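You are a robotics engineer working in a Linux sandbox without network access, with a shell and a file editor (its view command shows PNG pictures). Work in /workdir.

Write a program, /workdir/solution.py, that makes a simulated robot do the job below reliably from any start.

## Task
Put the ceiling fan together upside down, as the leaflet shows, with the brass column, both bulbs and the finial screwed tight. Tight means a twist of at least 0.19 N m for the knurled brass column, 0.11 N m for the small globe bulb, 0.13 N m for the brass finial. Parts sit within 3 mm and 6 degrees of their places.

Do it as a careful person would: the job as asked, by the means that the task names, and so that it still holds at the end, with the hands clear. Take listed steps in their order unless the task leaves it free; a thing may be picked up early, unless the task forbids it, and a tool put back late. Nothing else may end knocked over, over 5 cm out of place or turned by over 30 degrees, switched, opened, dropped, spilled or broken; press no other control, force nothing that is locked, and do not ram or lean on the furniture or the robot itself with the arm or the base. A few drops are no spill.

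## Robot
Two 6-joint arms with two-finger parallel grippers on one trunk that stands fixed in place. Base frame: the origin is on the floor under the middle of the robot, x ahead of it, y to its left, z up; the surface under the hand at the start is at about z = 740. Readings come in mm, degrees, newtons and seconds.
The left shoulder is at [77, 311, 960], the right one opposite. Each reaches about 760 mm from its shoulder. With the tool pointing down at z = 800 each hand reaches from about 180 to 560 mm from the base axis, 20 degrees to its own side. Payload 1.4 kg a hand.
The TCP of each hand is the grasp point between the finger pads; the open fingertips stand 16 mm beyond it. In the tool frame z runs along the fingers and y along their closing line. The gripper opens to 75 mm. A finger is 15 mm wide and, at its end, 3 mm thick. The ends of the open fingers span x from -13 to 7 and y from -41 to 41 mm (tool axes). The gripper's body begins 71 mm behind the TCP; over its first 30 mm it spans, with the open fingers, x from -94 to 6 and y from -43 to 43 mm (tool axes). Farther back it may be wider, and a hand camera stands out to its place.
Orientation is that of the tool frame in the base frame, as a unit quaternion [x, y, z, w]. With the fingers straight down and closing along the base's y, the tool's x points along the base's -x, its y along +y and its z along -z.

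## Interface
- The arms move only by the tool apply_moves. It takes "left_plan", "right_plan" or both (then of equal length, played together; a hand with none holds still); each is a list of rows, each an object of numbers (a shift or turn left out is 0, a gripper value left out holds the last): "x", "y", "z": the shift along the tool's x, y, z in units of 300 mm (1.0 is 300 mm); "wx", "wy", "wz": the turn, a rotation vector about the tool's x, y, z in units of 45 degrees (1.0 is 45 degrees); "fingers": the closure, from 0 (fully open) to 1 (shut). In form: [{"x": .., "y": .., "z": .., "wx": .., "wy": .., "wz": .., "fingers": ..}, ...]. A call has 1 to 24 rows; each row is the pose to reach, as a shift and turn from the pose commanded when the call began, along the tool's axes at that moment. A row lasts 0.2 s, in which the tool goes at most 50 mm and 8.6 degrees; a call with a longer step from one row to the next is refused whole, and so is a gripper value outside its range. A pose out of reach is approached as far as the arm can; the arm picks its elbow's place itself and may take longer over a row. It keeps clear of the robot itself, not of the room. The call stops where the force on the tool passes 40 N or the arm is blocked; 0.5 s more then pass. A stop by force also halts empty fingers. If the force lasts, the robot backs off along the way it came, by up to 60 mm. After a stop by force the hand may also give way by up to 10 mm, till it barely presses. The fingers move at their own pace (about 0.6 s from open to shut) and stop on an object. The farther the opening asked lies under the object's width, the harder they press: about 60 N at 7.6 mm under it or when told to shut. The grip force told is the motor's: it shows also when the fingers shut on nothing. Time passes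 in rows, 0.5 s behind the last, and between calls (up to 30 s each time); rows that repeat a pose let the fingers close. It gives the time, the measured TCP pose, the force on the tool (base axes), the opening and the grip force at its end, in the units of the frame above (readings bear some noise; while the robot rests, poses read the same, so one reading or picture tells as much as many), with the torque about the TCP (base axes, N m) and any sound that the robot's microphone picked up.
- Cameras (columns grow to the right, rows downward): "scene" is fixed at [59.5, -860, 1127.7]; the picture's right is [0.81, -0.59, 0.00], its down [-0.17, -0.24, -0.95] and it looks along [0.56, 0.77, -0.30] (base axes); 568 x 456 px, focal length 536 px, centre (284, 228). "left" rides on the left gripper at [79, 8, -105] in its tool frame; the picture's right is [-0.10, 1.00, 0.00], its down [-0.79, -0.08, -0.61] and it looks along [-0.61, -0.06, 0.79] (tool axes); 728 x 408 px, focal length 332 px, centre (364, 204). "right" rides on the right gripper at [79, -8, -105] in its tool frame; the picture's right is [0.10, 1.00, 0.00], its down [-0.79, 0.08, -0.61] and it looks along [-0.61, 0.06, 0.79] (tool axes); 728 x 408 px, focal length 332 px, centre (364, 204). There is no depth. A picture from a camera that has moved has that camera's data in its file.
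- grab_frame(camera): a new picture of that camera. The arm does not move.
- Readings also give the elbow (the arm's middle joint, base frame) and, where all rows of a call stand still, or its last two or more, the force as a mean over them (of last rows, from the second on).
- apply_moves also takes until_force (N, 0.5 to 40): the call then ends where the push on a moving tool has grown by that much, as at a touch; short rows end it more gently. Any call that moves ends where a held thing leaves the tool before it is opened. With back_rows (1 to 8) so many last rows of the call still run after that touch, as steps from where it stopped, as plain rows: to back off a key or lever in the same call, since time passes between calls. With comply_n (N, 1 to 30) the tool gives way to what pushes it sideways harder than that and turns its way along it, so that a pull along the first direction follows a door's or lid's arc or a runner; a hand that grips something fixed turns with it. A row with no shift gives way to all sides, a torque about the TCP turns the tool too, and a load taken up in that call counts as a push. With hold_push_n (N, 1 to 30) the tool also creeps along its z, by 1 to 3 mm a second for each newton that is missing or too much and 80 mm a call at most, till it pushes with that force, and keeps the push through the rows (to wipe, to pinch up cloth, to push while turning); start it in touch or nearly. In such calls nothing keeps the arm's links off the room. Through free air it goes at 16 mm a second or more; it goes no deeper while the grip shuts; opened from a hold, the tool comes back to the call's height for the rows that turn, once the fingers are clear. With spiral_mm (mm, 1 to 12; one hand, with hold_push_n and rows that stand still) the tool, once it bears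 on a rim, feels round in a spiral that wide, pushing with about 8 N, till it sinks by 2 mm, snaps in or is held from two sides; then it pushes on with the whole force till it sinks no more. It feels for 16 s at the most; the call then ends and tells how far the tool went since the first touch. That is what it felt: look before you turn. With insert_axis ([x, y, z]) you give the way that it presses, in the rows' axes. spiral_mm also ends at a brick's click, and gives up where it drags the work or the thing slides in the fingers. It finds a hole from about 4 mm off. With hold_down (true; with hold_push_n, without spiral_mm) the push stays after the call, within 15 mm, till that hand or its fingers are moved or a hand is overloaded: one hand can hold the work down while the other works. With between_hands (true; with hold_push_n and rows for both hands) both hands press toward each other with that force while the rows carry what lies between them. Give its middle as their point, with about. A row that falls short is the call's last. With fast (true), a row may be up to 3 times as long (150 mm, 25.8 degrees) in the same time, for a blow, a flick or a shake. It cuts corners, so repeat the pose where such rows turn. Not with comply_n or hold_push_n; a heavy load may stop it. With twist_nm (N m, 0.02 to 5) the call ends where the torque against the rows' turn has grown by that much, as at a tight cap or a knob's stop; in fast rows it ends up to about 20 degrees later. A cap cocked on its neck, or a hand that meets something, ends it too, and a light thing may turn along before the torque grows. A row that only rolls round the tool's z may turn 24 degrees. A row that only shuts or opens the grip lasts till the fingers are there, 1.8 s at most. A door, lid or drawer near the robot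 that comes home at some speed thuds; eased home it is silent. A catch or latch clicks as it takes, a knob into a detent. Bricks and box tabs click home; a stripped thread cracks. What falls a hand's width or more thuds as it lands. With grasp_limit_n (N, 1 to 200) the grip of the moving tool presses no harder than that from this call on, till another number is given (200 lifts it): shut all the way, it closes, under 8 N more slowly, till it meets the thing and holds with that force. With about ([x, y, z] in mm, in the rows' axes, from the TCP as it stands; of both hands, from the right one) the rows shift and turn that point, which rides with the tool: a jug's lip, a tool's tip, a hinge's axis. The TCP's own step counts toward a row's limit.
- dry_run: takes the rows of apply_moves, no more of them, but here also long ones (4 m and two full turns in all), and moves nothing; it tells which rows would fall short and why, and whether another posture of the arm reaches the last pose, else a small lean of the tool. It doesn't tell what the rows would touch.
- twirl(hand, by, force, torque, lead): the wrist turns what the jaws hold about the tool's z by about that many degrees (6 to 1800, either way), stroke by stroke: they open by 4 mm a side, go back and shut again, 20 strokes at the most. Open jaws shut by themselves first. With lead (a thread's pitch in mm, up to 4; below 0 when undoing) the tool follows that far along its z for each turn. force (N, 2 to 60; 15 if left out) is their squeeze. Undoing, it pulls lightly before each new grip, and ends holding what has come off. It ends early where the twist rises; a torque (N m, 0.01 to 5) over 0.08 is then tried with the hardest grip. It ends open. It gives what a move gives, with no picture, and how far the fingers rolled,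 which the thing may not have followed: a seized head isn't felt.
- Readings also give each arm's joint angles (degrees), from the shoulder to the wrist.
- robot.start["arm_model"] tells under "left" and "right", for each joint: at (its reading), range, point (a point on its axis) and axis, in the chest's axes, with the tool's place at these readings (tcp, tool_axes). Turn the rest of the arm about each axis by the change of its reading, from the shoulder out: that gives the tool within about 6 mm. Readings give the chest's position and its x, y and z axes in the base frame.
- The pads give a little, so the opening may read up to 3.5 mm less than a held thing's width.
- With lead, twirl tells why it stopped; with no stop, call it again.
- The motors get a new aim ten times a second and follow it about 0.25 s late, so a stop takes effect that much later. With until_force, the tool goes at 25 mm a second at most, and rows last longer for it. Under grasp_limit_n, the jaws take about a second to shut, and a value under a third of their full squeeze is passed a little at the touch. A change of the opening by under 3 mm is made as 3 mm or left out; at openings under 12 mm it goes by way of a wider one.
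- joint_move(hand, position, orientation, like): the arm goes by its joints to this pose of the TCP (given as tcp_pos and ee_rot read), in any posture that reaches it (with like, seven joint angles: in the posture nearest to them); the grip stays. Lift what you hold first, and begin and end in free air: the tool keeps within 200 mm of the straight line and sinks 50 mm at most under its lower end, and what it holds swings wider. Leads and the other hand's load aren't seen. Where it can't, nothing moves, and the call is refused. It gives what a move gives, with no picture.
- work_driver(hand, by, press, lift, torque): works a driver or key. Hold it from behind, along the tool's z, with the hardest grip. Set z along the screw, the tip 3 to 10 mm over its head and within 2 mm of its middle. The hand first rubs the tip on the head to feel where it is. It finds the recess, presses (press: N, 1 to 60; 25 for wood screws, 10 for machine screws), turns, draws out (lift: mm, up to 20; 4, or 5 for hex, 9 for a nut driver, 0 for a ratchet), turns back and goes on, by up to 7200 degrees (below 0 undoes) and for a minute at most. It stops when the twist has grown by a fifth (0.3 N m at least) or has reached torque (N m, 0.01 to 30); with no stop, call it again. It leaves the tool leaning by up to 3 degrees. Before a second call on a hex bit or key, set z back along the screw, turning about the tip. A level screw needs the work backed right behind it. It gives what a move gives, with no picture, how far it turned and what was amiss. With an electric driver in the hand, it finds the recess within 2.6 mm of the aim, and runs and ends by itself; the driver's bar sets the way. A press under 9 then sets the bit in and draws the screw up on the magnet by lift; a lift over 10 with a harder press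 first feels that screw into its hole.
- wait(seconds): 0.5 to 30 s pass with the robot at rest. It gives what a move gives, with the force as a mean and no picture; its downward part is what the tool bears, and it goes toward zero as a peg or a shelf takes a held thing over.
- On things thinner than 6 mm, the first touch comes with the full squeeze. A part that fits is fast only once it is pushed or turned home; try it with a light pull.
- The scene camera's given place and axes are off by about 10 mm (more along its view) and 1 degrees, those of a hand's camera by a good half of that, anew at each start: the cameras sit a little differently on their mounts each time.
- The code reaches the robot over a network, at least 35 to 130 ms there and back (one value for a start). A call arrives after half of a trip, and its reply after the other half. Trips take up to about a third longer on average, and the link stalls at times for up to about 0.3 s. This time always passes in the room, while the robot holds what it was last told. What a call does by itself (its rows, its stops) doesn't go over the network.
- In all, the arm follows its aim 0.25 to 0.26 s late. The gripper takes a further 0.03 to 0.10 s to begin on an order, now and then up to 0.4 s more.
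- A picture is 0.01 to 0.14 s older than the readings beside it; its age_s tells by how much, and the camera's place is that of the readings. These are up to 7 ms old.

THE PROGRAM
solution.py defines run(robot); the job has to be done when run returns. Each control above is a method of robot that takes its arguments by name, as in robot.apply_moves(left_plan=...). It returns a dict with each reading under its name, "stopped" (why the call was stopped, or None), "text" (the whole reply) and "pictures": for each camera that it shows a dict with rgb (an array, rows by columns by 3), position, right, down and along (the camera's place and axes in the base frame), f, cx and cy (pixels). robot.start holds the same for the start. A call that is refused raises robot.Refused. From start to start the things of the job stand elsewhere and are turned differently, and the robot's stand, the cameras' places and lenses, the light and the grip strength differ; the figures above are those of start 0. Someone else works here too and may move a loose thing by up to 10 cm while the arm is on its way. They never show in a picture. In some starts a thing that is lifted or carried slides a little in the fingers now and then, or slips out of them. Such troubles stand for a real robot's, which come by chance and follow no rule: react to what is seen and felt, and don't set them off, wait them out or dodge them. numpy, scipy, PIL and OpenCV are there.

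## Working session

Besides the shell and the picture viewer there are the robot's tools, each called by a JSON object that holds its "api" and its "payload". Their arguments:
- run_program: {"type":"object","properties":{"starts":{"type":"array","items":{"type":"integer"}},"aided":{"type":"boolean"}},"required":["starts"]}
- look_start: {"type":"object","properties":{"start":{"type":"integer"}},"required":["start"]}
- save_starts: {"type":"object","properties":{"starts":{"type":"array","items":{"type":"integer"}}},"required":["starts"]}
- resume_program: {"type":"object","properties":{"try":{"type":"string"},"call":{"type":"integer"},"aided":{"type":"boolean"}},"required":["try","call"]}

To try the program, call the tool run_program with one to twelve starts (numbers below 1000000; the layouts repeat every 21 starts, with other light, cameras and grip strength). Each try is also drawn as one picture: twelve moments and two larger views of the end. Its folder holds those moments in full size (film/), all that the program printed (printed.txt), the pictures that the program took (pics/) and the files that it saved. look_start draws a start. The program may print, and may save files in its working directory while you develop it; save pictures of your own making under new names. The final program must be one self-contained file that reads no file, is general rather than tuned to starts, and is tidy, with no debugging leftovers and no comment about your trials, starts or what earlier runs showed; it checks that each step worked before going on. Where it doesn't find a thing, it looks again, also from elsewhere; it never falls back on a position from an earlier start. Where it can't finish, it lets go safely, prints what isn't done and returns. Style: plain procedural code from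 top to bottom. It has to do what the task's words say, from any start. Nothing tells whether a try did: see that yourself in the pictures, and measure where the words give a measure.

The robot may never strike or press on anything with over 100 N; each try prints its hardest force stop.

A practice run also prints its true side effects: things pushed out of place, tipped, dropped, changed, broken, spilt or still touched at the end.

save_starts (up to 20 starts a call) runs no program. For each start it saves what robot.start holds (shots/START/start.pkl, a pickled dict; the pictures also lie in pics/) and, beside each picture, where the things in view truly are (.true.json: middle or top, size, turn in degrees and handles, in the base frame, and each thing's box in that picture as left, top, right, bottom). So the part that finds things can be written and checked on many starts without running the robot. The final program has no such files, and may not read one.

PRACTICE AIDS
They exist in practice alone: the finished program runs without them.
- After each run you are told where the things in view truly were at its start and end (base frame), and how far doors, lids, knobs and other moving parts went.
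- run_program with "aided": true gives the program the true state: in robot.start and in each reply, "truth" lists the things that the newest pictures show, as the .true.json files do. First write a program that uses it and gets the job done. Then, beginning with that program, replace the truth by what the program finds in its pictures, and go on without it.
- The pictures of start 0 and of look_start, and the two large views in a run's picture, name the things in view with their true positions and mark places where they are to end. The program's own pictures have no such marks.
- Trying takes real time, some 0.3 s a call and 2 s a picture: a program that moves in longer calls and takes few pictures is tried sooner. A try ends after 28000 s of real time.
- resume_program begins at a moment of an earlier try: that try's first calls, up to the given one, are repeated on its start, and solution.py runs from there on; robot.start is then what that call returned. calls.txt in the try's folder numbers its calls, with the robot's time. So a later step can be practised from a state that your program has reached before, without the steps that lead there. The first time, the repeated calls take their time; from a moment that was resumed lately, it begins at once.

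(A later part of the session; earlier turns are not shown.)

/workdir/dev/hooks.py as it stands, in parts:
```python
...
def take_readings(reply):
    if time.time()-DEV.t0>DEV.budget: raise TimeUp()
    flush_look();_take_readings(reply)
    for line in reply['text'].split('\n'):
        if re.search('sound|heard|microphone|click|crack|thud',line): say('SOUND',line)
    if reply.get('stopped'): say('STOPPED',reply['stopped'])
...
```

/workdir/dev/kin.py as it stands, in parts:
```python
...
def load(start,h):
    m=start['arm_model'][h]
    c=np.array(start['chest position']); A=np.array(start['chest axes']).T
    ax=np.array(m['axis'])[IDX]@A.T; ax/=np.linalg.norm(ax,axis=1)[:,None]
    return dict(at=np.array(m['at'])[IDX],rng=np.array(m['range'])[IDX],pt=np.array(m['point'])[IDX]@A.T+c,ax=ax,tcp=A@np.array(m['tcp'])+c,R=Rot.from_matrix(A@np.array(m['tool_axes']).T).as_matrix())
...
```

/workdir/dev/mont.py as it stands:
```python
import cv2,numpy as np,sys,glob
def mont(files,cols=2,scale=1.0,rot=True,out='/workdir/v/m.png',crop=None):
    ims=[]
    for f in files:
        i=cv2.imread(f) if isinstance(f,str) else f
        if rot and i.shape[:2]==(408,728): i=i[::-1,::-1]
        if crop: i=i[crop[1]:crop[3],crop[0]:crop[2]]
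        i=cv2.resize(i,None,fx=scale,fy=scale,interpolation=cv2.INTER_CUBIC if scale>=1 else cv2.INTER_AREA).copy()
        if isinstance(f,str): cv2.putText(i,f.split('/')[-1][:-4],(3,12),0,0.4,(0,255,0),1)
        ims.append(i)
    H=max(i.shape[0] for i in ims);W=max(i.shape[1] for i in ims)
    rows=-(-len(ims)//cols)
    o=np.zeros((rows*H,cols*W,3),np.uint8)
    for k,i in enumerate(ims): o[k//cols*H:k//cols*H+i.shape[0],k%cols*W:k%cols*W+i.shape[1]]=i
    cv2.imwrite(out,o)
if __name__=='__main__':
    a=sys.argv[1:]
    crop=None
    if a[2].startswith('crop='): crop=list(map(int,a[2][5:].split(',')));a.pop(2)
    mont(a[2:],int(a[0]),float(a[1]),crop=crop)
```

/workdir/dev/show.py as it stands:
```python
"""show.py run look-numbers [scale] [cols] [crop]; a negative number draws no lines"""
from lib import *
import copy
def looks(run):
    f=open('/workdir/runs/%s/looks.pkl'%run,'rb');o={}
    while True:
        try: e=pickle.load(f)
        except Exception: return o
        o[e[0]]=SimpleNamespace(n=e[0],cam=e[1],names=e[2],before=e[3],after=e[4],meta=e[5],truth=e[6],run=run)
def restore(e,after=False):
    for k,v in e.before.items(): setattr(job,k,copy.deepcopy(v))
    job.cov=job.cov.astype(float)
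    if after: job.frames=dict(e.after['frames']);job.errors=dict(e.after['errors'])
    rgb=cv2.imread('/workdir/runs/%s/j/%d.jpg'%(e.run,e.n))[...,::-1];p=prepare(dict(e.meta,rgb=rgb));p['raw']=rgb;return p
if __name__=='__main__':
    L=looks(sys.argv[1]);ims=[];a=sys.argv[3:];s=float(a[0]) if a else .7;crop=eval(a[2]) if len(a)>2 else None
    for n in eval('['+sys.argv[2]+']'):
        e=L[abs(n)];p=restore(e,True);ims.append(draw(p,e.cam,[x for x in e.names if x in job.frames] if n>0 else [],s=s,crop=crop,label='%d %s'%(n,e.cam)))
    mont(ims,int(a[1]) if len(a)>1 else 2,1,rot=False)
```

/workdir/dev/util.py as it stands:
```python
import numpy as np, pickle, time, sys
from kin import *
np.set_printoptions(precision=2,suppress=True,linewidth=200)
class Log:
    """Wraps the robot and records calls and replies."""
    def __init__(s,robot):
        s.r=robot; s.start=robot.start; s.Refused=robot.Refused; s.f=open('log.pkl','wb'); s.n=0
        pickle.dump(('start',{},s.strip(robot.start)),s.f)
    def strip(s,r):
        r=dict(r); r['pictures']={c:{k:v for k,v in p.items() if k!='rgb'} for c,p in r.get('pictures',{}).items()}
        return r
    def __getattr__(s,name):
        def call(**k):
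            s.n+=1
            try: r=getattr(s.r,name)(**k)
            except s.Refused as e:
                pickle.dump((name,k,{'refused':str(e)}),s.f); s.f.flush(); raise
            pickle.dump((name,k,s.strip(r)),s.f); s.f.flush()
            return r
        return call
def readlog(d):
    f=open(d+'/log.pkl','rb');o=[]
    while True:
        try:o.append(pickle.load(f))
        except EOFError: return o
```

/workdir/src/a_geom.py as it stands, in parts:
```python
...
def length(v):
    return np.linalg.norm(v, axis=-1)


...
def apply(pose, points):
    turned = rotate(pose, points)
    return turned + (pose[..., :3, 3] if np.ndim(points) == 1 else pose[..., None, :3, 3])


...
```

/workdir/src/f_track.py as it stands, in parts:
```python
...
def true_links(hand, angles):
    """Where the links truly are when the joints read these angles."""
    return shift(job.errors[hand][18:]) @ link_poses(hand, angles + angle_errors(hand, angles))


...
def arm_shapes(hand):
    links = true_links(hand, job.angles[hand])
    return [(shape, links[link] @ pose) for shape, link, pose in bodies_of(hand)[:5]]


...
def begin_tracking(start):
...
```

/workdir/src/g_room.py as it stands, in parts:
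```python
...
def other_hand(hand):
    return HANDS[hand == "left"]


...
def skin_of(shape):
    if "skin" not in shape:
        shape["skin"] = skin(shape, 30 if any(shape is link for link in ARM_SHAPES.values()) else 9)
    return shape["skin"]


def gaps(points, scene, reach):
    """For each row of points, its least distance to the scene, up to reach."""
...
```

```bash
cd /workdir; cat dev/tw.py; ls runs | grep 017; for r in 017_start71 017_start83 017_start79; do echo == $r; python dev/tw.py $r "column,finial" | cut -c1-260 | head -24; done
```

```text
import sys,re
run=sys.argv[1];names=sys.argv[2].split(',') if len(sys.argv)>2 else None
cur=None;line=''
for l in open('/workdir/runs/%s/trace.txt'%run):
    m=re.match(r'\s*([\d.]+)\s+> screw_tight (.*)',l)
    if m: cur=m.group(2).strip();show=not names or cur in names
    if m and show: print('--',run,cur,'t',m.group(1))
    if re.search(r'> (put_in|clear_hands)',l): cur=None
    if not cur or not show: continue
    if 'best_turning' in l: print('  ',l.split('=')[1].strip())
    elif '= roll ' in l: line='roll'
    elif 'close_on' in l and '=' in l:
        mm=re.search(r'o([\d.]+) g(\d+).*motor\[.*?\] y(-?\d+)',l);line='grip o%s g%s motor %s:'%mm.groups() if mm else 'grip?'
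    elif 'twist_of' in l:
        mm=re.search(r'twist_of (\S+) yaw (\S+)',l);line+=' %.2f@%.0f'%(float(mm.group(1)),float(mm.group(2)))
    elif 'make_sure' in l:
        mm=re.search(r'make_sure \[(\S+) (\S+) (\S+)',l);tr=re.findall(r'\[\S+ \S+ (\d+)\] y(-?\d+)',l)
        print('   %s %s -> h%s true %s'%(l.split()[0],line,mm.group(3),' '.join('%s/%s'%t for t in tr)));line=''
    elif re.search('FAILED|SOUND|STOPPED',l): print(l.strip()[:150])
017_start63
017_start65
017_start66
017_start67
017_start69
017_start71
017_start74
017_start75
017_start78
017_start79
017_start80
017_start83
== 017_start71
-- 017_start71 column t 201.0
   best_turning_grasp right back -0 pitch 48 [32 24 91 17 -3 -2]
   228.7 roll -> h8.6 true 968/3
   241.7 roll -> h7.4 true 967/93
   254.8 roll -> h6.4 true 966/177
   268.1 roll -> h5.2 true 965/-104
   281.2 roll -> h4.1 true 964/6
   294.4 roll -> h2.9 true 962/90
   307.7 roll -> h1.8 true 961/-173
   320.8 roll -> h0.9 true 960/-71
   333.9 roll -> h0.8 true 960/-81
   347.0 roll -> h0.8 true 960/-81
   364.4 grip o23.1 g53 motor -88: 0.10@28 0.19@22 0.25@19 0.30@16 0.33@15 0.34@15 -> h0.8 true 960/-100
   367.3  -> h0.8 true 960/-100
-- 017_start71 finial t 565.5
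   best_turning_grasp right back 0 pitch 68 [34 12 107 -6 6 1]
   592.6 roll -> h4.4 true 1019/101
   605.8 roll -> h3.4 true 1018/85
   618.9 roll -> h2.3 true 1017/58
   631.9 roll -> h1.1 true 1016/35
   645.0 roll -> h0.4 true 1015/29
   658.2 roll -> h-0.2 true 1014/166
   674.6 grip o22.4 g52 motor -88: 0.10@21 0.09@17 0.13@12 0.18@8 0.12@7 -> h0 true 1014/145
   696.1 grip o23.1 g53 motor -88: 0.14@26 0.15@22 0.15@19 0.20@16 0.26@13 0.16@13 0.28@10 0.16@10 0.13@7 -> h0 true 1014/128
== 017_start83
-- 017_start83 column t 182.8
   best_turning_grasp right back -0 pitch 48 [32 26 88 18 -2 -1]
   214.2 roll -> h8.6 true 968/-8
   227.0 roll -> h7.5 true 967/96
   239.9 roll -> h6.4 true 966/-178
   252.8 roll -> h5.2 true 965/-106
   265.7 roll -> h4 true 964/3
   278.6 roll -> h3.1 true 963/116
   291.6 roll -> h2 true 961/-158
   304.5 roll -> h0.9 true 960/-72
   317.6 roll -> h0.8 true 960/-83
   330.5 roll -> h0.9 true 960/-83
   348.0 grip o22.9 g59 motor -90: 0.09@27 0.20@20 0.24@17 0.29@14 0.35@13 0.31@13 -> h0.9 true 960/-103
   350.7  -> h0.8 true 960/-103
-- 017_start83 finial t 518.9
   best_turning_grasp left back 0 pitch 68 [-33 16 102 -6 4 1]
   547.8 roll -> h4.3 true 1019/151
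   560.7 roll -> h3.2 true 1018/80
   573.6 roll -> h2 true 1017/21
   586.5 roll -> h0.8 true 1015/-45
   599.5 roll -> h-0.3 true 1014/-105
   613.7 grip o22.9 g59 motor -91: 0.03@-45 0.03@-51 0.11@-57 0.12@-59 -> h-0.3 true 1014/-127
   632.6 grip o22.9 g59 motor -91: 0.08@-40 0.08@-44 0.09@-48 0.15@-52 0.15@-55 0.15@-58 0.15@-58 -> h-0.3 true 1014/-148
   654.2 grip o22.9 g59 motor -91: 0.10@-40 0.09@-43 0.21@-46 0.17@-49 0.23@-52 0.27@-55 0.20@-55 0.22@-58 0.25@-58 -> h-0.3 true 1014/-162
== 017_start79
-- 017_start79 column t 807.8
   best_turning_grasp right back 0 pitch 48 [35 22 93 18 0 1]
   839.3 roll -> h8.8 true 968/-22
   852.7 roll -> h7.7 true 967/106
   865.8 roll -> h6.8 true 966/-129
   878.9 roll -> h5.8 true 965/-10
   892.0 roll -> h4.8 true 964/120
   905.3 roll -> h3.8 true 963/-149
   918.5 roll -> h2.7 true 962/-46
   931.6 roll -> h1.6 true 961/44
   944.6 roll -> h1.1 true 960/-120
   957.7 roll -> h1.1 true 960/-120
   971.0 roll -> h0.9 true 960/-121
   986.0 grip o22.9 g49 motor -84: 0.05@27 0.12@20 0.28@15 0.23@14 -> h0.9 true 960/-137
   1006.8 grip o22.9 g50 motor -84: 0.27@33 0.30@30 0.24@26 0.21@23 0.18@20 0.20@17 0.20@14 0.16@14 -> h0.9 true 960/-139
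   1026.1 grip o22.9 g49 motor -84: 0.23@32 0.29@28 0.27@24 0.26@22 0.19@18 0.22@15 0.23@13 -> h0.9 true 960/-140
   1048.1 grip o22.9 g50 motor -84: 0.24@33 0.26@29 0.32@26 0.28@26 0.29@23 0.19@20 0.13@17 0.24@14 0.21@13 -> h0.9 true 960/-141
```

```bash
cd /workdir; cat dev/y1.py | head -40; cat dev/a2.py dev/txt.py dev/sumry.py; python dev/txt.py "017_*" "reach|short|would" | cut -c1-330 | head -12
```

```text
"""kinematic dry run of the plan on a layout"""
from lib import *
def setup(k,seed):
    s=pickle.load(open(f'/workdir/shots/{k}/start.pkl','rb'));begin_tracking(s);T=shot_truth(k);dice=np.random.default_rng(seed)
    job.errors['left'][:6]=dice.normal(size=6)*ARM_SPREAD[:6];job.errors['right'][:6]=dice.normal(size=6)*ARM_SPREAD[:6]
    P=sorted(T['fan paddle'],key=lambda t:t['centre'][1]);p=truth_pose(P[1]);B=shift(*p[:2,3],FELT)@spin(Z,P[1]['yaw'])@shift(200.3,325,0)
    attach('board','world',B,[1]*6);put=lambda n,T:attach(n,'board',inv(B)@T,[1]*6)
    for i,t in enumerate(P): put('paddle %d'%(i+1),truth_pose(t) if t['tilt']<5 else truth_pose(dict(t,tilt=4))@spin(X,-11))
    L={0:[-188.2,591.8,14.7,-10.4,5.6,-34.2],4:[-174,564.5,14.9,-21.4,3.9,-6.5],20:[-204,569.4,14.3,-11.4,4.9,-26.3]}
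    if k in L: attach('paddle 4','board',nudge(np.array(L[k])),[1]*6)
    for n,v in T.items():
        kd=KIND.get(n)
        for i,t in enumerate(v):
            if kd in('motor','cover','pan','shade','column','washer'): put(kd,truth_pose(dict(t,tilt=0)))
            if kd in('bulb','finial'): put(kd+(' %d'%(i+1) if kd=='bulb' else ''),shift(*t['centre'][:2],FELT)@spin(Z,{719:126,729:-100,787:-126,723:121}.get(int(t['centre'][0]),dice.uniform(0,360)))@shift(11 if kd=='bulb' else -5,0,0)@RESTS[kd][0][0])
    job.done=[];job.seats={}
    for h in HANDS: job.angles[h]=angles_for(h,tool_pose([300,SHOULDERS[h][1]*1.1,1020],0,15))
    return put
def pitch_of(T): return angle_between(T[:3,2],-Z)*(1 if T[2,0]<0 else -1)
if __name__=='__main__':
  for k in eval(sys.argv[1]):
    put=setup(k,k+int(sys.argv[2]));t0=time.time();choose_site();o=['%d site %s'%(k,six_of(job.site)[[0,1,5]].round().astype(int))]
    def stage(n,why):
        level(n);G,m=moving_grasps(n);s,h,g,p=best_move(n,HANDS,G,[m*grasp_comfort(h,n,pose_of_frame(n),G) for h in HANDS])
        if h is None: o.append('%s:no'%n);return
        if why!='way' and later_comfort(n,p)<.12: o.append('%s:later'%n);return
        o.append('%s:%s %s%.2f p%d->%s%s %.2f'%(n,why,h[0],s,pitch_of(pose_of_frame(n)@g),p[:2,3].round().astype(int),'^' if p[2,2]>.99 else '',later_comfort(n,p)));put(n,p)
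    def tidy(way_only):
        for n in ORDER[4:]:
            level(n)
            if gap_of(n,pose_of_frame(n),swept_by_fan(),10)<6: stage(n,'way')
            elif not way_only and later_comfort(n,pose_of_frame(n))<.12: stage(n,'%.2f'%later_comfort(n,pose_of_frame(n)))
    def shove(goal):
        for i in range(4):
            d=six_of(inv(goal)@pose_of_frame('motor'))
            if length(d[:2])<6 and abs(d[5])<4: return
            h,g,T=best_shove(goal)
            if h is None: o.append('SHOVE FAILS');put('motor',goal);return
            put('motor',T)
    def fit_(n,carrier,pose):
from show import *
for run,n in (('017_start67',130),('017_start63',211)):
    e=looks(run)[n];restore(e,True);name='paddle 4';P=pose_of_frame(name)
    print(run,'board',six_of(pose_of_frame('board')).round(1),'paddle',six_of(P).round(1),six_of(inv(pose_of_frame('board'))@P).round(1),'errs',job.errors['left'][:6].round(1))
    grasps,merit=fitting_grasps(name);hand='left'
    tools=P@grasps;st=shift(np.multiply.outer(LIFTS,retreat(tools)))@tools;A=angles_for(hand,st)
    c=grasp_comfort(hand,name,P,grasps)
    for k in range(len(grasps)):
        links=true_links(hand,A[0,k][None]);pts=points_of(bodies_of(hand,38)[1:5],links).astype(np.float32);tips=length(pts[0]-links[0,6,:3,3])<19+18
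        close=[body_of(name)]+ground();scene=scene_of([name])
        print(k,'c %.2f'%c[k],A[0,k].round(0),leeway(A[:,k]).round(0),'tips close %.1f own %.1f scene %.1f rest %.1f'%(gaps(pts[:,tips],close,9)[0],gaps(pts[:,tips],close[:1],9)[0],gaps(pts[:,tips],scene,20)[0],gaps(pts[:,~tips],scene+close,30)[0]),'seat %.2f'%best_seat_pose(hand,name,grasps[k])[0])
import sys,pickle,re,glob,collections
C=collections.Counter()
for d in sorted(glob.glob('/workdir/runs/%s'%sys.argv[1])):
    f=open(d+'/log.pkl','rb');i=-1
    while True:
        try: n,k,r=pickle.load(f)
        except Exception: break
        i+=1
        if 'text' not in r or n=='grab_frame': continue
        for l in r['text'].split('\n'):
            if re.match(r'(t|left_\w+|right_\w+|(left|right)_(joint angles|mean force)|chest \w+):',l): continue
            key=re.sub(r'[-\d.]+','N',l)[:110];C[key]+=1
            if len(sys.argv)>2 and re.search(sys.argv[2],l): print(d[-7:],i,r.get('t'),l[:330])
for k,v in C.most_common(): print(v,k)
import sys,re,glob
for d in sorted(glob.glob('/workdir/runs/%s'%sys.argv[1])):
    out=[];cur=None
    for l in open(d+'/trace.txt'):
        t=l.split()[0]
        m=re.search(r'> (put_in|screw_tight|shove|lay_down) ?(.*)',l)
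        if m:
            w=m.group(2).split('[')[0].strip().replace('paddle ','P').replace('bulb ','B').replace('right ','R ').replace('left ','L ')
            out.append('\n  %s %s'%(t.split('.')[0],{'put_in':'IN ','screw_tight':'SCREW ','shove':'shove','lay_down':'lay '}[m.group(1)]+w) if m.group(1)=='put_in' else ' | %s %s'%(t.split('.')[0],{'screw_tight':'SCREW','shove':'shove','lay_down':'lay '+w}[m.group(1)]))
        m=re.search(r'best_fitting_grasp (\S+) (\S+)',l)
        if m: out.append(' %s%s'%(m.group(2)[0].upper(),m.group(1)))
        if '= line_up' in l: out.append(' u')
        if '= rub' in l: out.append('r')
        m=re.search(r'= bites (\w+)',l)
        if m: out.append('+' if m.group(1)=='True' else '-')
        if '= close_on' in l and out and ('SCREW' in ''.join(out).split('|')[-1].split('\n')[-1] or 'shove' in ''.join(out).split('|')[-1].split('\n')[-1]): out.append(' g')
        if '= roll ' in l: out.append('.')
        m=re.search(r'FAILED in (\w+) : (.*)',l)
        if m: out.append(' !%s(%s)'%(m.group(1),m.group(2)[:42]))
        if 'SOUND' in l: out.append(' '+l.split('SOUND')[1].strip())
        if ' END ' in l: out.append('\n  END %s %s'%(t,l.split(']')[-1].strip()))
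    print(d.split('/')[-1],''.join(out))
start65 122 210.6 left hand out of reach, approached as far as the arm can: row 18 (row 18: the arm would meet the other arm; short by 17.0 mm and 2.0 degrees)
1944 right joints allow a turn about the tool's z of: [N, N]
1672 left joints allow a turn about the tool's z of: [N, N]
91 stops so far: N
3 stopped in row N (right hand): the held thing left the tool; the commanded pose is now the measured one
1 stopped in row N (left hand): the arm was blocked; the commanded pose is now the measured one
1 stopped in row N (right hand): the arm was blocked; the commanded pose is now the measured one
1 left hand out of reach, approached as far as the arm can: row N (row N: the arm would meet the other arm; shor
1 heard: thud
```

```bash
cd /workdir; for r in 017_start69 017_start75; do python dev/tw.py $r "finial" | grep -v "roll ->" | cut -c1-220 | head -14; done; for r in 017_start78 017_start80 017_start66 017_start74; do python dev/tw.py $r "bulb 1,bulb 2,column" | grep -v "roll ->" | cut -c1-220 | head -16; done; grep -h "^left hand\|allow" runs/017_start71/calls.txt | head -2; python - <<'E'
import pickle
f=open('/workdir/runs/017_start65/log.pkl','rb')
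for i in range(123): n,k,r=pickle.load(f)
print(r['text']); print(r.keys())
E
```

```text
-- 017_start69 finial t 564.2
   best_turning_grasp right back 0 pitch 68 [33 14 103 -5 -3 -1]
   667.5 grip o23.0 g58 motor -90: -0.00@28 0.03@20 0.02@14 -> h-0.1 true 1015/-51
   693.7 grip o22.6 g58 motor -90: 0.10@28 0.10@20 0.18@15 -> h-0.2 true 1014/125
696.5  FAILED in close_on : the fingers did not get the finial
-- 017_start69 finial t 706.3
   best_turning_grasp right back 0 pitch 68 [32 15 105 -7 -4 -1]
   742.8 grip o23.2 g58 motor -90: -0.02@28 0.10@21 0.15@15 -> h-0.3 true 1014/121
   757.2 grip o22.8 g58 motor -90: 0.16@30 0.17@23 0.15@16 0.13@14 -> h-0.3 true 1014/111
   774.3 grip o22.6 g58 motor -90: 0.25@29 0.25@26 0.32@22 0.30@18 0.18@15 0.19@15 -> h-0.3 true 1014/102
   789.6 grip o23.2 g58 motor -90: 0.03@31 0.17@27 0.23@22 0.29@18 0.23@15 -> h-0.3 true 1014/98
792.7  FAILED in close_on : the fingers did not get the finial
-- 017_start69 finial t 800.4
   best_turning_grasp right back 0 pitch 68 [32 15 105 -7 -4 -1]
-- 017_start75 finial t 700.6
   best_turning_grasp left back -0 pitch 68 [-33 13 106 -6 4 0]
   791.6 grip o23.1 g60 motor -89: 0.00@-45 -0.00@-52 0.03@-58 -> h-0.2 true 1015/116
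   818.4 grip o22.8 g60 motor -89: 0.00@-44 0.08@-52 0.05@-58 -> h-0.5 true 1014/-166
836.1  FAILED in close_on : the fingers did not get the finial
-- 017_start75 finial t 845.5
   best_turning_grasp left back -0 pitch 68 [-33 13 107 -8 3 0]
   884.8 grip o22.8 g60 motor -89: 0.07@-43 0.16@-51 0.28@-57 -> h-1 true 1014/175
   905.2 grip o23.1 g60 motor -89: 0.19@-38 0.09@-42 0.06@-44 0.06@-47 0.22@-50 0.26@-53 0.27@-56 0.23@-57 -> h-1 true 1014/171
   924.1 grip o23.1 g60 motor -89: 0.21@-38 0.18@-42 0.07@-46 0.12@-49 0.18@-52 0.23@-55 0.27@-57 -> h-1 true 1014/171
   944.6 grip o23.1 g60 motor -89: 0.23@-38 0.14@-41 0.10@-44 0.07@-47 0.10@-50 0.10@-53 0.31@-56 0.20@-57 -> h-0.9 true 1014/170
-- 017_start78 column t 206.0
   best_turning_grasp right back -0 pitch 48 [33 26 88 18 0 0]
   368.1 grip o23.2 g53 motor -90: 0.06@27 0.23@20 0.34@17 0.21@16 0.34@14 0.31@14 -> h0.9 true 960/-101
   370.9  -> h0.8 true 960/-101
-- 017_start78 bulb 1 t 490.1
   best_turning_grasp left back -0 pitch 58 [-18 30 90 20 46 39]
   564.0 grip o31.0 g42 motor -90: 0.04@-82 0.09@-88 0.11@-92 0.41@-95 0.17@-95 -> h0.3 true 761/-54 922/-24
   566.9  -> h0.2 true 761/-54 922/-24
-- 017_start78 bulb 2 t 717.9
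   best_turning_grasp right back -0 pitch 58 [17 34 81 32 -51 -50]
   803.2 grip o30.8 g43 motor -94: 0.10@76 0.15@72 0.12@69 0.51@67 0.38@67 -> h0.3 true 922/10 922/-26
   806.1  -> h0.3 true 922/10 922/-26
-- 017_start80 column t 202.9
   best_turning_grasp left back 0 pitch 48 [-33 30 83 19 -2 -2]
   369.3 grip o23.0 g51 motor -90: 0.12@-38 0.19@-43 0.29@-47 0.33@-49 0.28@-50 0.30@-52 -> h0.6 true 960/-123
   377.8 grip o23.0 g51 motor -90: 0.34@-32 0.31@-32 -> h0.6 true 960/-124
   380.6  -> h0.6 true 960/-124
-- 017_start80 bulb 1 t 496.0
   best_turning_grasp left back 22 pitch 58 [-17 36 78 30 50 46]
   576.8 grip o30.6 g42 motor -90: 0.06@-66 0.06@-74 0.49@-79 0.22@-79 -> h0.3 true 761/158 922/-43
   579.6  -> h0.3 true 761/158 922/-43
-- 017_start80 bulb 2 t 639.1
   best_turning_grasp right back -0 pitch 58 [16 41 68 44 -53 -57]
   721.6 grip o30.6 g44 motor -93: 0.03@79 0.11@71 0.68@67 0.47@67 -> h0.2 true 922/64 922/-47
   724.9  -> h0.3 true 922/64 922/-47
-- 017_start66 column t 900.2
   best_turning_grasp right back 0 pitch 48 [36 22 94 17 4 4]
   1060.9 grip o23.0 g60 motor -172: 0.09@24 0.14@18 0.18@13 0.31@11 0.25@11 -> h1.1 true 960/-158
   1073.1 grip o23.0 g60 motor -172: 0.23@30 0.23@27 0.36@24 0.32@24 -> h1.1 true 960/-161
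   1076.0  -> h1.1 true 960/-161
-- 017_start74 column t 828.5
   best_turning_grasp right back 0 pitch 48 [37 20 97 16 3 3]
   991.0 grip o23.0 g60 motor 10: 0.09@26 0.17@19 0.28@15 0.28@12 0.33@12 0.26@12 -> h0.9 true 960/-149
   1002.6 grip o23.0 g60 motor 10: 0.33@32 0.25@32 0.40@28 0.33@28 -> h0.9 true 960/-152
   1005.5  -> h0.9 true 960/-152
-- 017_start74 bulb 1 t 1066.2
   best_turning_grasp left back -0 pitch 58 [-22 17 109 7 36 28]
t: 210.6
left_tcp_pos: [376.7, -88.7, 1051.1]
left_ee_rot: [-0.128, 0.77, -0.114, 0.614]
left_contact_force: [-0.3, -0.5, -0.6]
left_torque: [0.02, 0.03, 0.0]
left_opening: 40.0
left_grasp_force: 0.1
left_joint angles: [66.1, 16.0, 0.0, 99.4, 2.6, 152.2, 45.2]
left_elbow: [98.0, 215.0, 1214.1]
left hand out of reach, approached as far as the arm can: row 18 (row 18: the arm would meet the other arm; short by 17.0 mm and 2.0 degrees)
right_tcp_pos: [485.0, -79.5, 892.4]
right_ee_rot: [0.688, 0.724, 0.013, -0.053]
right_contact_force: [-0.5, -0.6, -2.2]
right_torque: [0.09, -0.02, 0.01]
right_opening: 17.3
right_grasp_force: 60.0
right_joint angles: [20.3, 47.8, 0.0, 58.1, 75.4, 83.9, 107.3]
right_elbow: [262.1, -224.9, 1136.9]
left joints allow a turn about the tool's z of: [0.0, -70.0]
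chest position: [0.0, -0.0, 959.9]
chest axes: [[1.0, 0.0, 0.0], [0.0, 1.0, 0.0], [0.0, 0.0, 1.0]]
dict_keys(['stopped', 'text', 't', 'left_tcp_pos', 'left_ee_rot', 'left_contact_force', 'left_torque', 'left_opening', 'left_grasp_force', 'left_joint angles', 'left_elbow', 'left hand out of reach, approached as far as the arm can', 'right_tcp_pos', 'right_ee_rot', 'right_contact_force', 'right_torque', 'right_opening', 'right_grasp_force', 'right_joint angles', 'right_elbow', "left joints allow a turn about the tool's z of", 'chest position', 'chest axes', 'truth', 'pictures'])
```

```bash
cd /workdir/dev; cat lib.py | head -40; cat show.py; cat > a3.py <<'E'
from lib import *
import glob
rows=[]
names=['l1','l3','l2','wr','gr']
for d in sorted(glob.glob('/workdir/runs/017_*')):
    f=open(d+'/log.pkl','rb');i=-1;last=None
    s=pickle.load(open('/workdir/shots/0/start.pkl','rb'));begin_tracking(s)
    for h in HANDS: job.errors[h]=0*job.errors[h]
    while True:
        try: n,k,r=pickle.load(f)
        except Exception: break
        i+=1
        if 'text' not in r or n=='grab_frame' or 'left_joint angles' not in r: continue
        if length(np.array(r['left_tcp_pos'])-r['right_tcp_pos'])>330: continue
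        take_readings(r)
        key=np.r_[job.angles['left'],job.angles['right']]
        bad='out of reach' in r['text']
        if last is not None and np.abs(key-last).max()<3 and not bad: continue
        last=key
        A=arm_shapes('left');B=arm_shapes('right')
        M=np.array([[gaps(apply(pa,skin_of(sa))[None],[b],120)[0] for b in B] for sa,pa in A])
        M=np.minimum(M,M.T)
        rows.append((d[-2:],i,M))
        if bad: print('BAD',d,i);print(M.round())
        if d.endswith('65') and i>=122: break
M=np.array([r[2] for r in rows if not(r[0]=='65' and r[1]==122)])
print(names,len(M));print(M.min(0).round());print(np.percentile(M,3,axis=0).round())
E
python a3.py
```

```text
import glob,json,pickle,sys,os,time
for _f in sorted(glob.glob('/workdir/src/*.py')): exec(compile(open(_f).read(),_f,'exec'))
np.set_printoptions(precision=2,suppress=True,linewidth=200)
from mont import mont
from util import Log
def rawpic(path):
    j=json.load(open(path[:-4]+'.json')); j['rgb']=cv2.imread(path)[...,::-1]; return j
def loadpic(path):
    j=rawpic(path); p=prepare(j); p['path']=path; p['raw']=j['rgb']; return p
def readlog(d):
    f=open(d+'/log.pkl','rb');o=[]
    while True:
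        try:o.append(pickle.load(f))
        except Exception: return o
def shot_truth(k):
    T={}
    for c in ('scene','left','right'):
        for t in json.load(open(f'/workdir/shots/{k}/pics/000_{c}.true.json'))['things']:
            if all(u['centre']!=t['centre'] for u in T.setdefault(t['name'],[])): T[t['name']].append(t)
    return T
def plot(panels,cols=3,W=420,H=300,out='/workdir/v/m.png'):
    """panels: list of (title,[(x,y,bgr,line)])"""
    ims=[]
    for title,series in panels:
        im=np.full((H,W,3),255,np.uint8);xs=np.concatenate([s[0] for s in series]);ys=np.concatenate([s[1] for s in series])
        lo=np.array([xs.min(),ys.min()]);hi=np.array([xs.max(),ys.max()]);sp=(hi-lo)+1e-9;lo=lo-.05*sp;sp=sp*1.1
        f=lambda x,y:(int((x-lo[0])/sp[0]*(W-1)),int(H-1-(y-lo[1])/sp[1]*(H-1)))
        for a in (0,1):
            st=10**np.floor(np.log10(sp[a]/3));st*=1 if sp[a]/st<9 else 2 if sp[a]/st<18 else 5
            for v in np.arange(np.ceil(lo[a]/st),(lo[a]+sp[a])/st)*st:
                p=f(v,v);c=(150,)*3 if abs(v)<1e-9 else (225,)*3
                cv2.line(im,(p[0],0) if a==0 else (0,p[1]),(p[0],H) if a==0 else (W,p[1]),c);cv2.putText(im,'%g'%round(v,6),(p[0]+2,H-3) if a==0 else (2,p[1]-2),0,.35,(0,0,0))
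        for x,y,c,line in series:
            P=[f(a,b) for a,b in zip(x,y)]
            for p in P: cv2.circle(im,p,2,c,-1)
            if line: cv2.polylines(im,[np.array(P)],False,c)
        cv2.putText(im,title,(40,14),0,.5,(0,0,0));cv2.rectangle(im,(0,0),(W-1,H-1),(0,0,0));ims.append(im)
    mont(ims,cols,1,out=out)
COL=[(0,0,255),(255,0,0),(0,160,0),(0,0,0),(200,0,200),(0,160,200)]
def pose_of(r,h):
"""show.py run look-numbers [scale] [cols] [crop]; a negative number draws no lines"""
from lib import *
import copy
def looks(run):
    f=open('/workdir/runs/%s/looks.pkl'%run,'rb');o={}
    while True:
        try: e=pickle.load(f)
        except Exception: return o
        o[e[0]]=SimpleNamespace(n=e[0],cam=e[1],names=e[2],before=e[3],after=e[4],meta=e[5],truth=e[6],run=run)
def restore(e,after=False):
    for k,v in e.before.items(): setattr(job,k,copy.deepcopy(v))
    job.cov=job.cov.astype(float)
    if after: job.frames=dict(e.after['frames']);job.errors=dict(e.after['errors'])
    rgb=cv2.imread('/workdir/runs/%s/j/%d.jpg'%(e.run,e.n))[...,::-1];p=prepare(dict(e.meta,rgb=rgb));p['raw']=rgb;return p
if __name__=='__main__':
    L=looks(sys.argv[1]);ims=[];a=sys.argv[3:];s=float(a[0]) if a else .7;crop=eval(a[2]) if len(a)>2 else None
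    for n in eval('['+sys.argv[2]+']'):
        e=L[abs(n)];p=restore(e,True);ims.append(draw(p,e.cam,[x for x in e.names if x in job.frames] if n>0 else [],s=s,crop=crop,label='%d %s'%(n,e.cam)))
    mont(ims,int(a[1]) if len(a)>1 else 2,1,rot=False)
BAD /workdir/runs/017_start65 122
[[120.  46. 120.  60.  38.]
 [ 46. 120.  46. 120.  49.]
 [120.  46. 120.  61.  25.]
 [ 60. 120.  61. 120.  74.]
 [ 38.  49.  25.  74.  55.]]
['l1', 'l3', 'l2', 'wr', 'gr'] 314
[[120.  41.  66.  63.  92.]
 [ 41.  69.  38.  60.  28.]
 [ 66.  38.  78.  71.  23.]
 [ 63.  60.  71.  82.  44.]
 [ 92.  28.  23.  44.  17.]]
[[120.  45.  72.  77. 120.]
 [ 45.  80.  48.  77.  39.]
 [ 72.  48.  86.  81.  36.]
 [ 77.  77.  81. 109.  49.]
 [120.  39.  36.  49.  24.]]
```

```bash
cd /workdir/dev; cat > a3.py <<'E'
from lib import *
import glob
rows=[]
def seg(P,a,b):
    t=np.clip((P-a)@(b-a)/((b-a)@(b-a)),0,1);d=length(P-a-np.outer(t,b-a));return d.min(),t[d.argmin()]
for d in sorted(glob.glob('/workdir/runs/017_*')):
    f=open(d+'/log.pkl','rb');i=-1;last=None
    s=pickle.load(open('/workdir/shots/0/start.pkl','rb'));begin_tracking(s)
    for h in HANDS: job.errors[h]=0*job.errors[h]
    while True:
        try: n,k,r=pickle.load(f)
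        except Exception: break
        i+=1
        if 'text' not in r or n=='grab_frame' or 'left_joint angles' not in r: continue
        if length(np.array(r['left_tcp_pos'])-r['right_tcp_pos'])>330: continue
        take_readings(r)
        key=np.r_[job.angles['left'],job.angles['right']]
        bad='out of reach' in r['text']
        if last is not None and np.abs(key-last).max()<3 and not bad: continue
        last=key;best=[]
        for h in HANDS:
            P=np.vstack([apply(pa,skin_of(sa)) for sa,pa in arm_shapes(h)[1:]]);L=true_links(other_hand(h),job.angles[other_hand(h)])[:,:3,3]
            best.append([*seg(P,L[1],L[2]),*seg(P,L[2],L[3]),length(P-L[2]).min()])
        rows+= [(bad,*b) for b in best]
        if bad: print('BAD',np.round(best,2))
        if d.endswith('65') and i>=122: break
R=np.array(rows);R=R[R[:,0]==0]
for c in (1,3,5): print(R[np.argsort(R[:,c])[:5],1:].round(2))
E
python a3.py
```

```text
BAD [[103.7    1.    78.67   0.44 103.7 ]
 [425.37   1.   179.31   1.   425.37]]
[[ 94.97   0.74 101.93   0.37 115.28]
 [ 96.76   0.74 107.03   0.36 117.5 ]
 [ 98.82   0.74 113.22   0.15 119.48]
 [103.26   0.74 117.37   0.2  120.14]
 [108.02   0.71 120.29   0.2  130.88]]
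[[ 94.97   0.74 101.93   0.37 115.28]
 [122.3    0.8  104.5    0.52 133.27]
 [123.75   0.84 104.75   0.56 131.08]
 [ 96.76   0.74 107.03   0.36 117.5 ]
 [116.84   0.89 107.26   0.54 120.26]]
[[ 94.97   0.74 101.93   0.37 115.28]
 [110.8    0.85 115.73   0.06 116.61]
 [112.16   0.87 110.57   0.21 116.74]
 [ 96.76   0.74 107.03   0.36 117.5 ]
 [ 98.82   0.74 113.22   0.15 119.48]]
```

```bash
cd /workdir; python dev/sumry.py "017_start6[3567]" | cut -c1-900; python dev/sumry.py "017_start7[459]" | cut -c1-700; grep -h "plan_move" runs/017_start63/trace.txt | cut -c1-120
```

```text
017_start63  | 55 lay L column | 93 lay R B1 | 133 lay L B2 | 173 lay L B2 | 209 lay L finial | 227 shove g
  260 IN P2 R0.35 u | 334 lay L B2 | 372 lay R washer | 413 lay L finial | 426 shove g g
  488 IN P1 R0.32 ur | 567 lay L B2 | 600 lay L finial | 613 shove g
  635 IN P3 L0.39 u | 703 lay L B2 | 738 lay L finial | 771 lay L finial | 797 lay L finial | 810 shove g
  850 IN P4 L0.03 !take(the paddle 4 lies otherwise than it seemed) | 863 shove g
  884 IN P4 L0.02 !put_in(the paddle 4 is out of reach) | 888 shove
  888 IN P4 L0.02 !put_in(the paddle 4 is out of reach) | 888 shove
  888 IN P4 L0.02 u | 984 lay L finial | 1013 lay L finial | 1041 lay L finial | 1054 shove g !shove(the left arm was stopped: stopped in row 8) | 1088 shove g !shove(the right arm was stopped: stopped in row ) | 1113 shove
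  1113 IN cover L0.48 u
  1169 IN pan L0.57 u
  1232 IN column L0.98 u+ | 1292 SCREW.
  END 1321.4 cpu 170 real 6043
017_start65  | 56 lay L column | 93 lay R B2 | 125 lay R washer | 141 shove g
  183 IN P2 R0.33 u !lower(the paddle 2 won't go down) | 249 lay R P2 | 275 shove !shove(the motor is not where it was) | 292 shove !shove(the motor is not where it was) | 308 shove !shove(the motor is not where it was) | 324 shove !shove(the motor is not where it was) | 340 shove !shove(the motor is not where it was)
  END 356.1 cpu 46 real 1611
017_start66  | 52 lay L column !close_on(the fingers did not get the bulb 1) !take(the bulb 1 lies otherwise than it seemed) !close_on(the fingers did not get the bulb 1) | 150 lay R B1 | 165 shove g
  195 IN P2 R0.36 ur | 275 lay R B2 heard: thud !lay_down(the right arm was stopped: stopped in row ) !take(the bulb 2 lies otherwise than it seemed) | 317 lay R B2 | 333 shove g g
  397 IN P1 R0.30 u | 444 shove g
  473 IN P3 L0.32 ur | 530 shove g
  557 IN P4 L0.39 ur | 649 lay L cover | 682 lay R finial | 699 shove g
  728 IN cover L0.88 u
  790 IN pan L0.60 u
  841 IN column L0.96 u+ | 900 SCREW.......... g g
  1076 IN B1 R0.41 u
  END 1117.8 cpu 132 real 6008
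017_start67  | 52 lay L column | 88 lay R B1 | 124 lay L washer | 139 shove g
  172 IN P2 R0.35 ur !take(the bulb 2 lies otherwise than it seemed) | 257 lay R finial | 270 shove g g
  328 IN P1 R0.35 u | 402 lay R cover | 421 shove g
  448 IN P3 L0.37 u | 505 shove g
  536 IN P4 N0.00 !put_in(the paddle 4 is out of reach) | 541 shove
  541 IN P4 N0.00 !put_in(the paddle 4 is out of reach) | 543 shove
  543 IN P4 N0.00 !put_in(the paddle 4 is out of reach) | 543 shove
  543 IN P4 N0.00 !put_in(the paddle 4 is out of reach) | 543 shove
  543 IN P4 N0.00 !put_in(the paddle 4 is out of reach)
  END 543.7 cpu 75 real 2497
017_start74  | 53 lay L column | 91 lay R B1 | 126 lay R washer !lay_down(the right arm was stopped: stopped in row ) | 151 lay R washer | 166 shove g
  195 IN P2 R0.37 !take(the right arm was stopped: stopped in row ) | 219 shove
  219 IN P2 R0.35 ur | 296 lay R finial | 310 shove g g
  367 IN P1 R0.33 u | 444 lay R cover | 463 shove g
  488 IN P3 L0.36 u | 544 shove g
  574 IN P4 L0.37 u | 632 shove g
  662 IN cover R0.98 u
  717 IN pan L0.59 u
  771 IN column L0.96 u+ | 828 SCREW.......... g g
  1005 IN B1 R0.10 u+ | 1066 SCREW..
  END 1115.8 cpu 125 real 6003
017_start75 
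  36 IN cover L0.99 u
  85 IN pan L0.63 u
  133 IN column L0.99 u+ | 193 SCREW.......... g
  355 IN shade R0.97 u
  409 IN washer R0.58 u
  456 IN finial N0.00 | 474 lay R finial N0.00 !put_in(no hand can bring the finial to its seat)
  498 IN finial N0.00 | 513 lay R finial N0.00 !put_in(no hand can bring the finial to its seat)
  530 IN finial N0.00 | 543 lay R finial N0.00 !put_in(no hand can bring the finial to its seat)
  559 IN finial N0.00 | 572 lay R finial N0.00 !put_in(no hand can bring the finial to its seat)
  589 IN finial N0.00 !take(the finial lies otherwise than it seemed)
  598 IN finial N0.00 | 616 lay R finial L0.23 u+ | 700 SCREW..... g. g. !close_on(the fingers did not get the finial) | 845 SCREW. g g g g g
  END 961.3 cpu 88 real 6004
017_start79  | 51 lay L column | 90 lay R B1 | 121 lay R finial | 160 lay R finial | 173 shove g
  209 IN P2 R0.33 u | 284 lay R B2 | 299 shove g
  334 IN P1 R0.24 u | 414 lay R cover | 434 shove g
  459 IN P3 L0.37 u | 508 shove g
  535 IN P4 L0.27 ur | 600 shove g
  635 IN cover R0.97 u
  697 IN pan L0.59 u
  750 IN column L0.96 u+ | 807 SCREW........... g g g g g
  END 1051.2 cpu 108 real 6011
  39.8 = plan_move column left -> [448 440 750 0 0 20]
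  70.0 = plan_move bulb 1 right -> [366 -368 755 8 74 -11]
 112.9 = plan_move bulb 2 left -> [401 368 756 -68 50 90]
 153.5 = plan_move bulb 2 left -> [400 368 757 -68 50 90]
 186.4 = plan_move washer None -> 
 186.4 = plan_move finial left -> [501 430 763 58 76 -58]
 312.4 = plan_move bulb 2 left -> [398 368 758 -68 50 90]
 347.2 = plan_move washer right -> [457 -354 751 0 0 22]
 393.7 = plan_move finial left -> [500 430 763 58 76 -58]
 544.7 = plan_move bulb 2 left -> [398 368 759 -68 50 90]
 580.2 = plan_move finial left -> [500 430 763 58 76 -58]
 681.9 = plan_move bulb 2 left -> [410 359 757 -6 74 8]
 720.1 = plan_move finial left -> [524 373 762 -77 64 77]
 758.5 = plan_move finial left -> [524 373 762 -77 64 77]
 784.7 = plan_move finial left -> [524 373 762 -77 64 77]
 884.3  = plan_move paddle 4 None -> 
 888.5  = plan_move paddle 4 None -> 
 959.1 = plan_move finial left -> [524 393 763 -78 63 78]
 997.2 = plan_move finial left -> [524 393 763 -78 63 78]
1025.6 = plan_move finial left -> [524 393 763 -78 63 78]
```

```bash
cd /workdir/dev; grep -n "^ *\(20[0-9]\|21[0-9]\|22[0-7]\)\.[0-9]" ../runs/017_start63/trace.txt | cut -c1-200 | head -20;  grep -n "^ *\(45[0-9]\|4[6-9][0-9]\)\.[0-9]" ../runs/017_start75/trace.txt | cut -c1-170 | head -40
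```

```text
60: 200.3  #40 L board 188/0.68; finial 70/0.66[-0.3 0.6 -1.1]
61: 203.3  #41 L board 178/0.64[-0.1 1.3 1.1]; finial 66/0.74[-0.8 0.1 0.5]
62: 205.3  #42 L board 174/0.65; finial 71/0.69[0.1 0 -0.7]
63: 207.2  = close_on F[0.5 -1.3 -0.1] M[0.05 0.04 0.02] o23.2 g34 [10.2 0 8.4 -4.6 -89.8 5] motor[565 0 835] y-90 t0 finial[355 -89 761] y-170 t90
64: 209.4 #43 L motor 28/0.58; board 161/0.64; finial 61/0.72[-0.6 0.4 -0.6]
65: 209.4 > lay_down left finial [501 430 763 58 76 -58]
66: 216.6  #44 L board 76/0.48[-1.2 -1 0.8]; finial 61/0.69
67: 224.4  #45 L board 57/0.41; finial 72/0.70[2.2 -0.2 -0.6]
68: 227.2 #46 L board 95/0.48[-0.2 -0.6 0.3]; pan 125/0.76[0.4 -1 -0.9]; cover 34/0.79; column 113/0.53[-0.9 0.4 -0.5]; P3 169/0.56; P4 33/0.77; washer 37/0.45; finial 71/0.57; B2 38/0.49[0.2 -0.9 0.3
69: 227.2 CHECKPOINT fit_paddle 2 call 132 cpu 40 real 919
70: 227.2 > shove [484 0 749 0 0 -39]
71: 227.2  = miss_of_motor [-72.5 -10.2] -39.8 motor[565 0 835] y-90 t0
230: 451.4  #112 R board 11/0.70; column 10/0.55; shade 68/0.71; washer 53/0.52
231: 451.4  #113 L board 72/0.48; shade 53/0.86; washer 21/0.55
232: 451.4  = look_twice [-0.3 -0.2 -0.9 0.6 -0.7 0] F[-0.9 0 0.4] M[0.04 -0.02 0.01] o32.7 g28
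233: 451.4  = lower [-0.3 -0.2 -0.9 0.6 -0.7 0] F[-0.9 0 0.4] M[0.04 -0.02 0.01] o32.7 g28
234: 453.1  #114 L board 71/0.47; shade 46/0.86; washer 19/0.56[-0.4 -0.8 -0.4]
235: 453.1  #115 R board 11/0.71; column 10/0.73; shade 72/0.67; washer 64/0.47
236: 456.0  #116 L board 72/0.48; column 8/0.60; shade 56/0.85; washer 49/0.52
237: 456.0  #117 R board 29/0.64; column 10/0.63; shade 66/0.68; washer 50/0.77
238: 456.0  = make_sure [0.1 0.1 -0.9 0.3 -0.3 0] washer[515 1 995] y148 t0
239: 456.0  = let_go [0.1 0.1 -0.9 0.3 -0.3 0] F[0.9 0.2 0.6] M[0.02 0.03 0.02] o45.6 g0 motor[515 1 835] y-89 t0 washer[515 1 995] y148 t0
240: 456.0 CHECKPOINT fit_finial call 265 cpu 48 real 2786
241: 456.0 > put_in finial
242: 456.0  = best_fitting_grasp 0.00 None 
243: 456.0  = plan_move finial right -> [330 -391 763 15 89 -15]
244: 456.0  > take right finial [-6 -1 4 -2 48 5]
245: 466.1   #118 R motor 196/0.58[0.8 -0.6 -0.1]; board 126/0.56; pan 19/0.89; cover 44/0.30; P3 113/0.58; P4 74/0.58[0 1.1 -0.4]; finial 62/0.79[0.3 -0.2 -1.1]; B1 42/0
246: 468.5   #119 R motor 116/0.60[0.8 -0.5 0]; board 175/0.58; finial 62/0.82
247: 470.7   #120 R motor 85/0.68[0 -0.8 0]; board 163/0.61; finial 62/0.80
248: 472.6   = close_on F[-0.3 -0.5 0] M[0.02 0.03 0] o23.1 g34 [7.9 0 2.2 2.2 -47.9 -4.8] motor[515 1 835] y-89 t0 finial[492 -115 761] y-27 t90
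249: 474.8  #121 R motor 142/0.63[0.5 0.6 0.2]; board 146/0.55; cover 27/0.31; finial 52/0.84
250: 474.8  > lay_down right finial [330 -391 763 15 89 -15]
251: 479.5   #122 R board 259/0.46[-0.6 -2.3 -0.6]; finial 52/0.83
252: 488.0   #123 R board 191/0.45[-0.9 -2.8 -0.1]; finial 62/0.84[-1 0.5 1.7]
253: 491.3  #124 R board 306/0.47; P1 150/0.52[-1.4 1.7 -0.6]; P2 151/0.56; finial 62/0.80; B1 31/0.45; B2 14/0.56
254: 491.3  = best_fitting_grasp 0.00 None 
255: 491.3  FAILED in put_in : no hand can bring the finial to its seat
256: 491.3 > clear_hands 
257: 494.1  #125 L motor 208/0.48[0.8 -2.9 0.4]; board 138/0.57; shade 94/0.50[0.2 -0.9 -0.6]; pan 77/0.73; cover 36/0.84; column 8/0.55; P3 202/0.68; P4 170/0.66; washer
258: 498.5 #126 R motor 201/0.48[0.7 -2.6 -0.9]; board 189/0.58; shade 54/0.62; pan 75/0.61; cover 37/0.44; column 8/0.67; P1 193/0.65; P2 197/0.62; washer 34/0.42; finia
259: 498.5 > put_in finial
260: 498.5  = best_fitting_grasp 0.00 None 
261: 498.5  = plan_move finial right -> [329 -390 763 15 89 -15]
262: 498.5  > take right finial [-8 0 8 1 74 -1]
```

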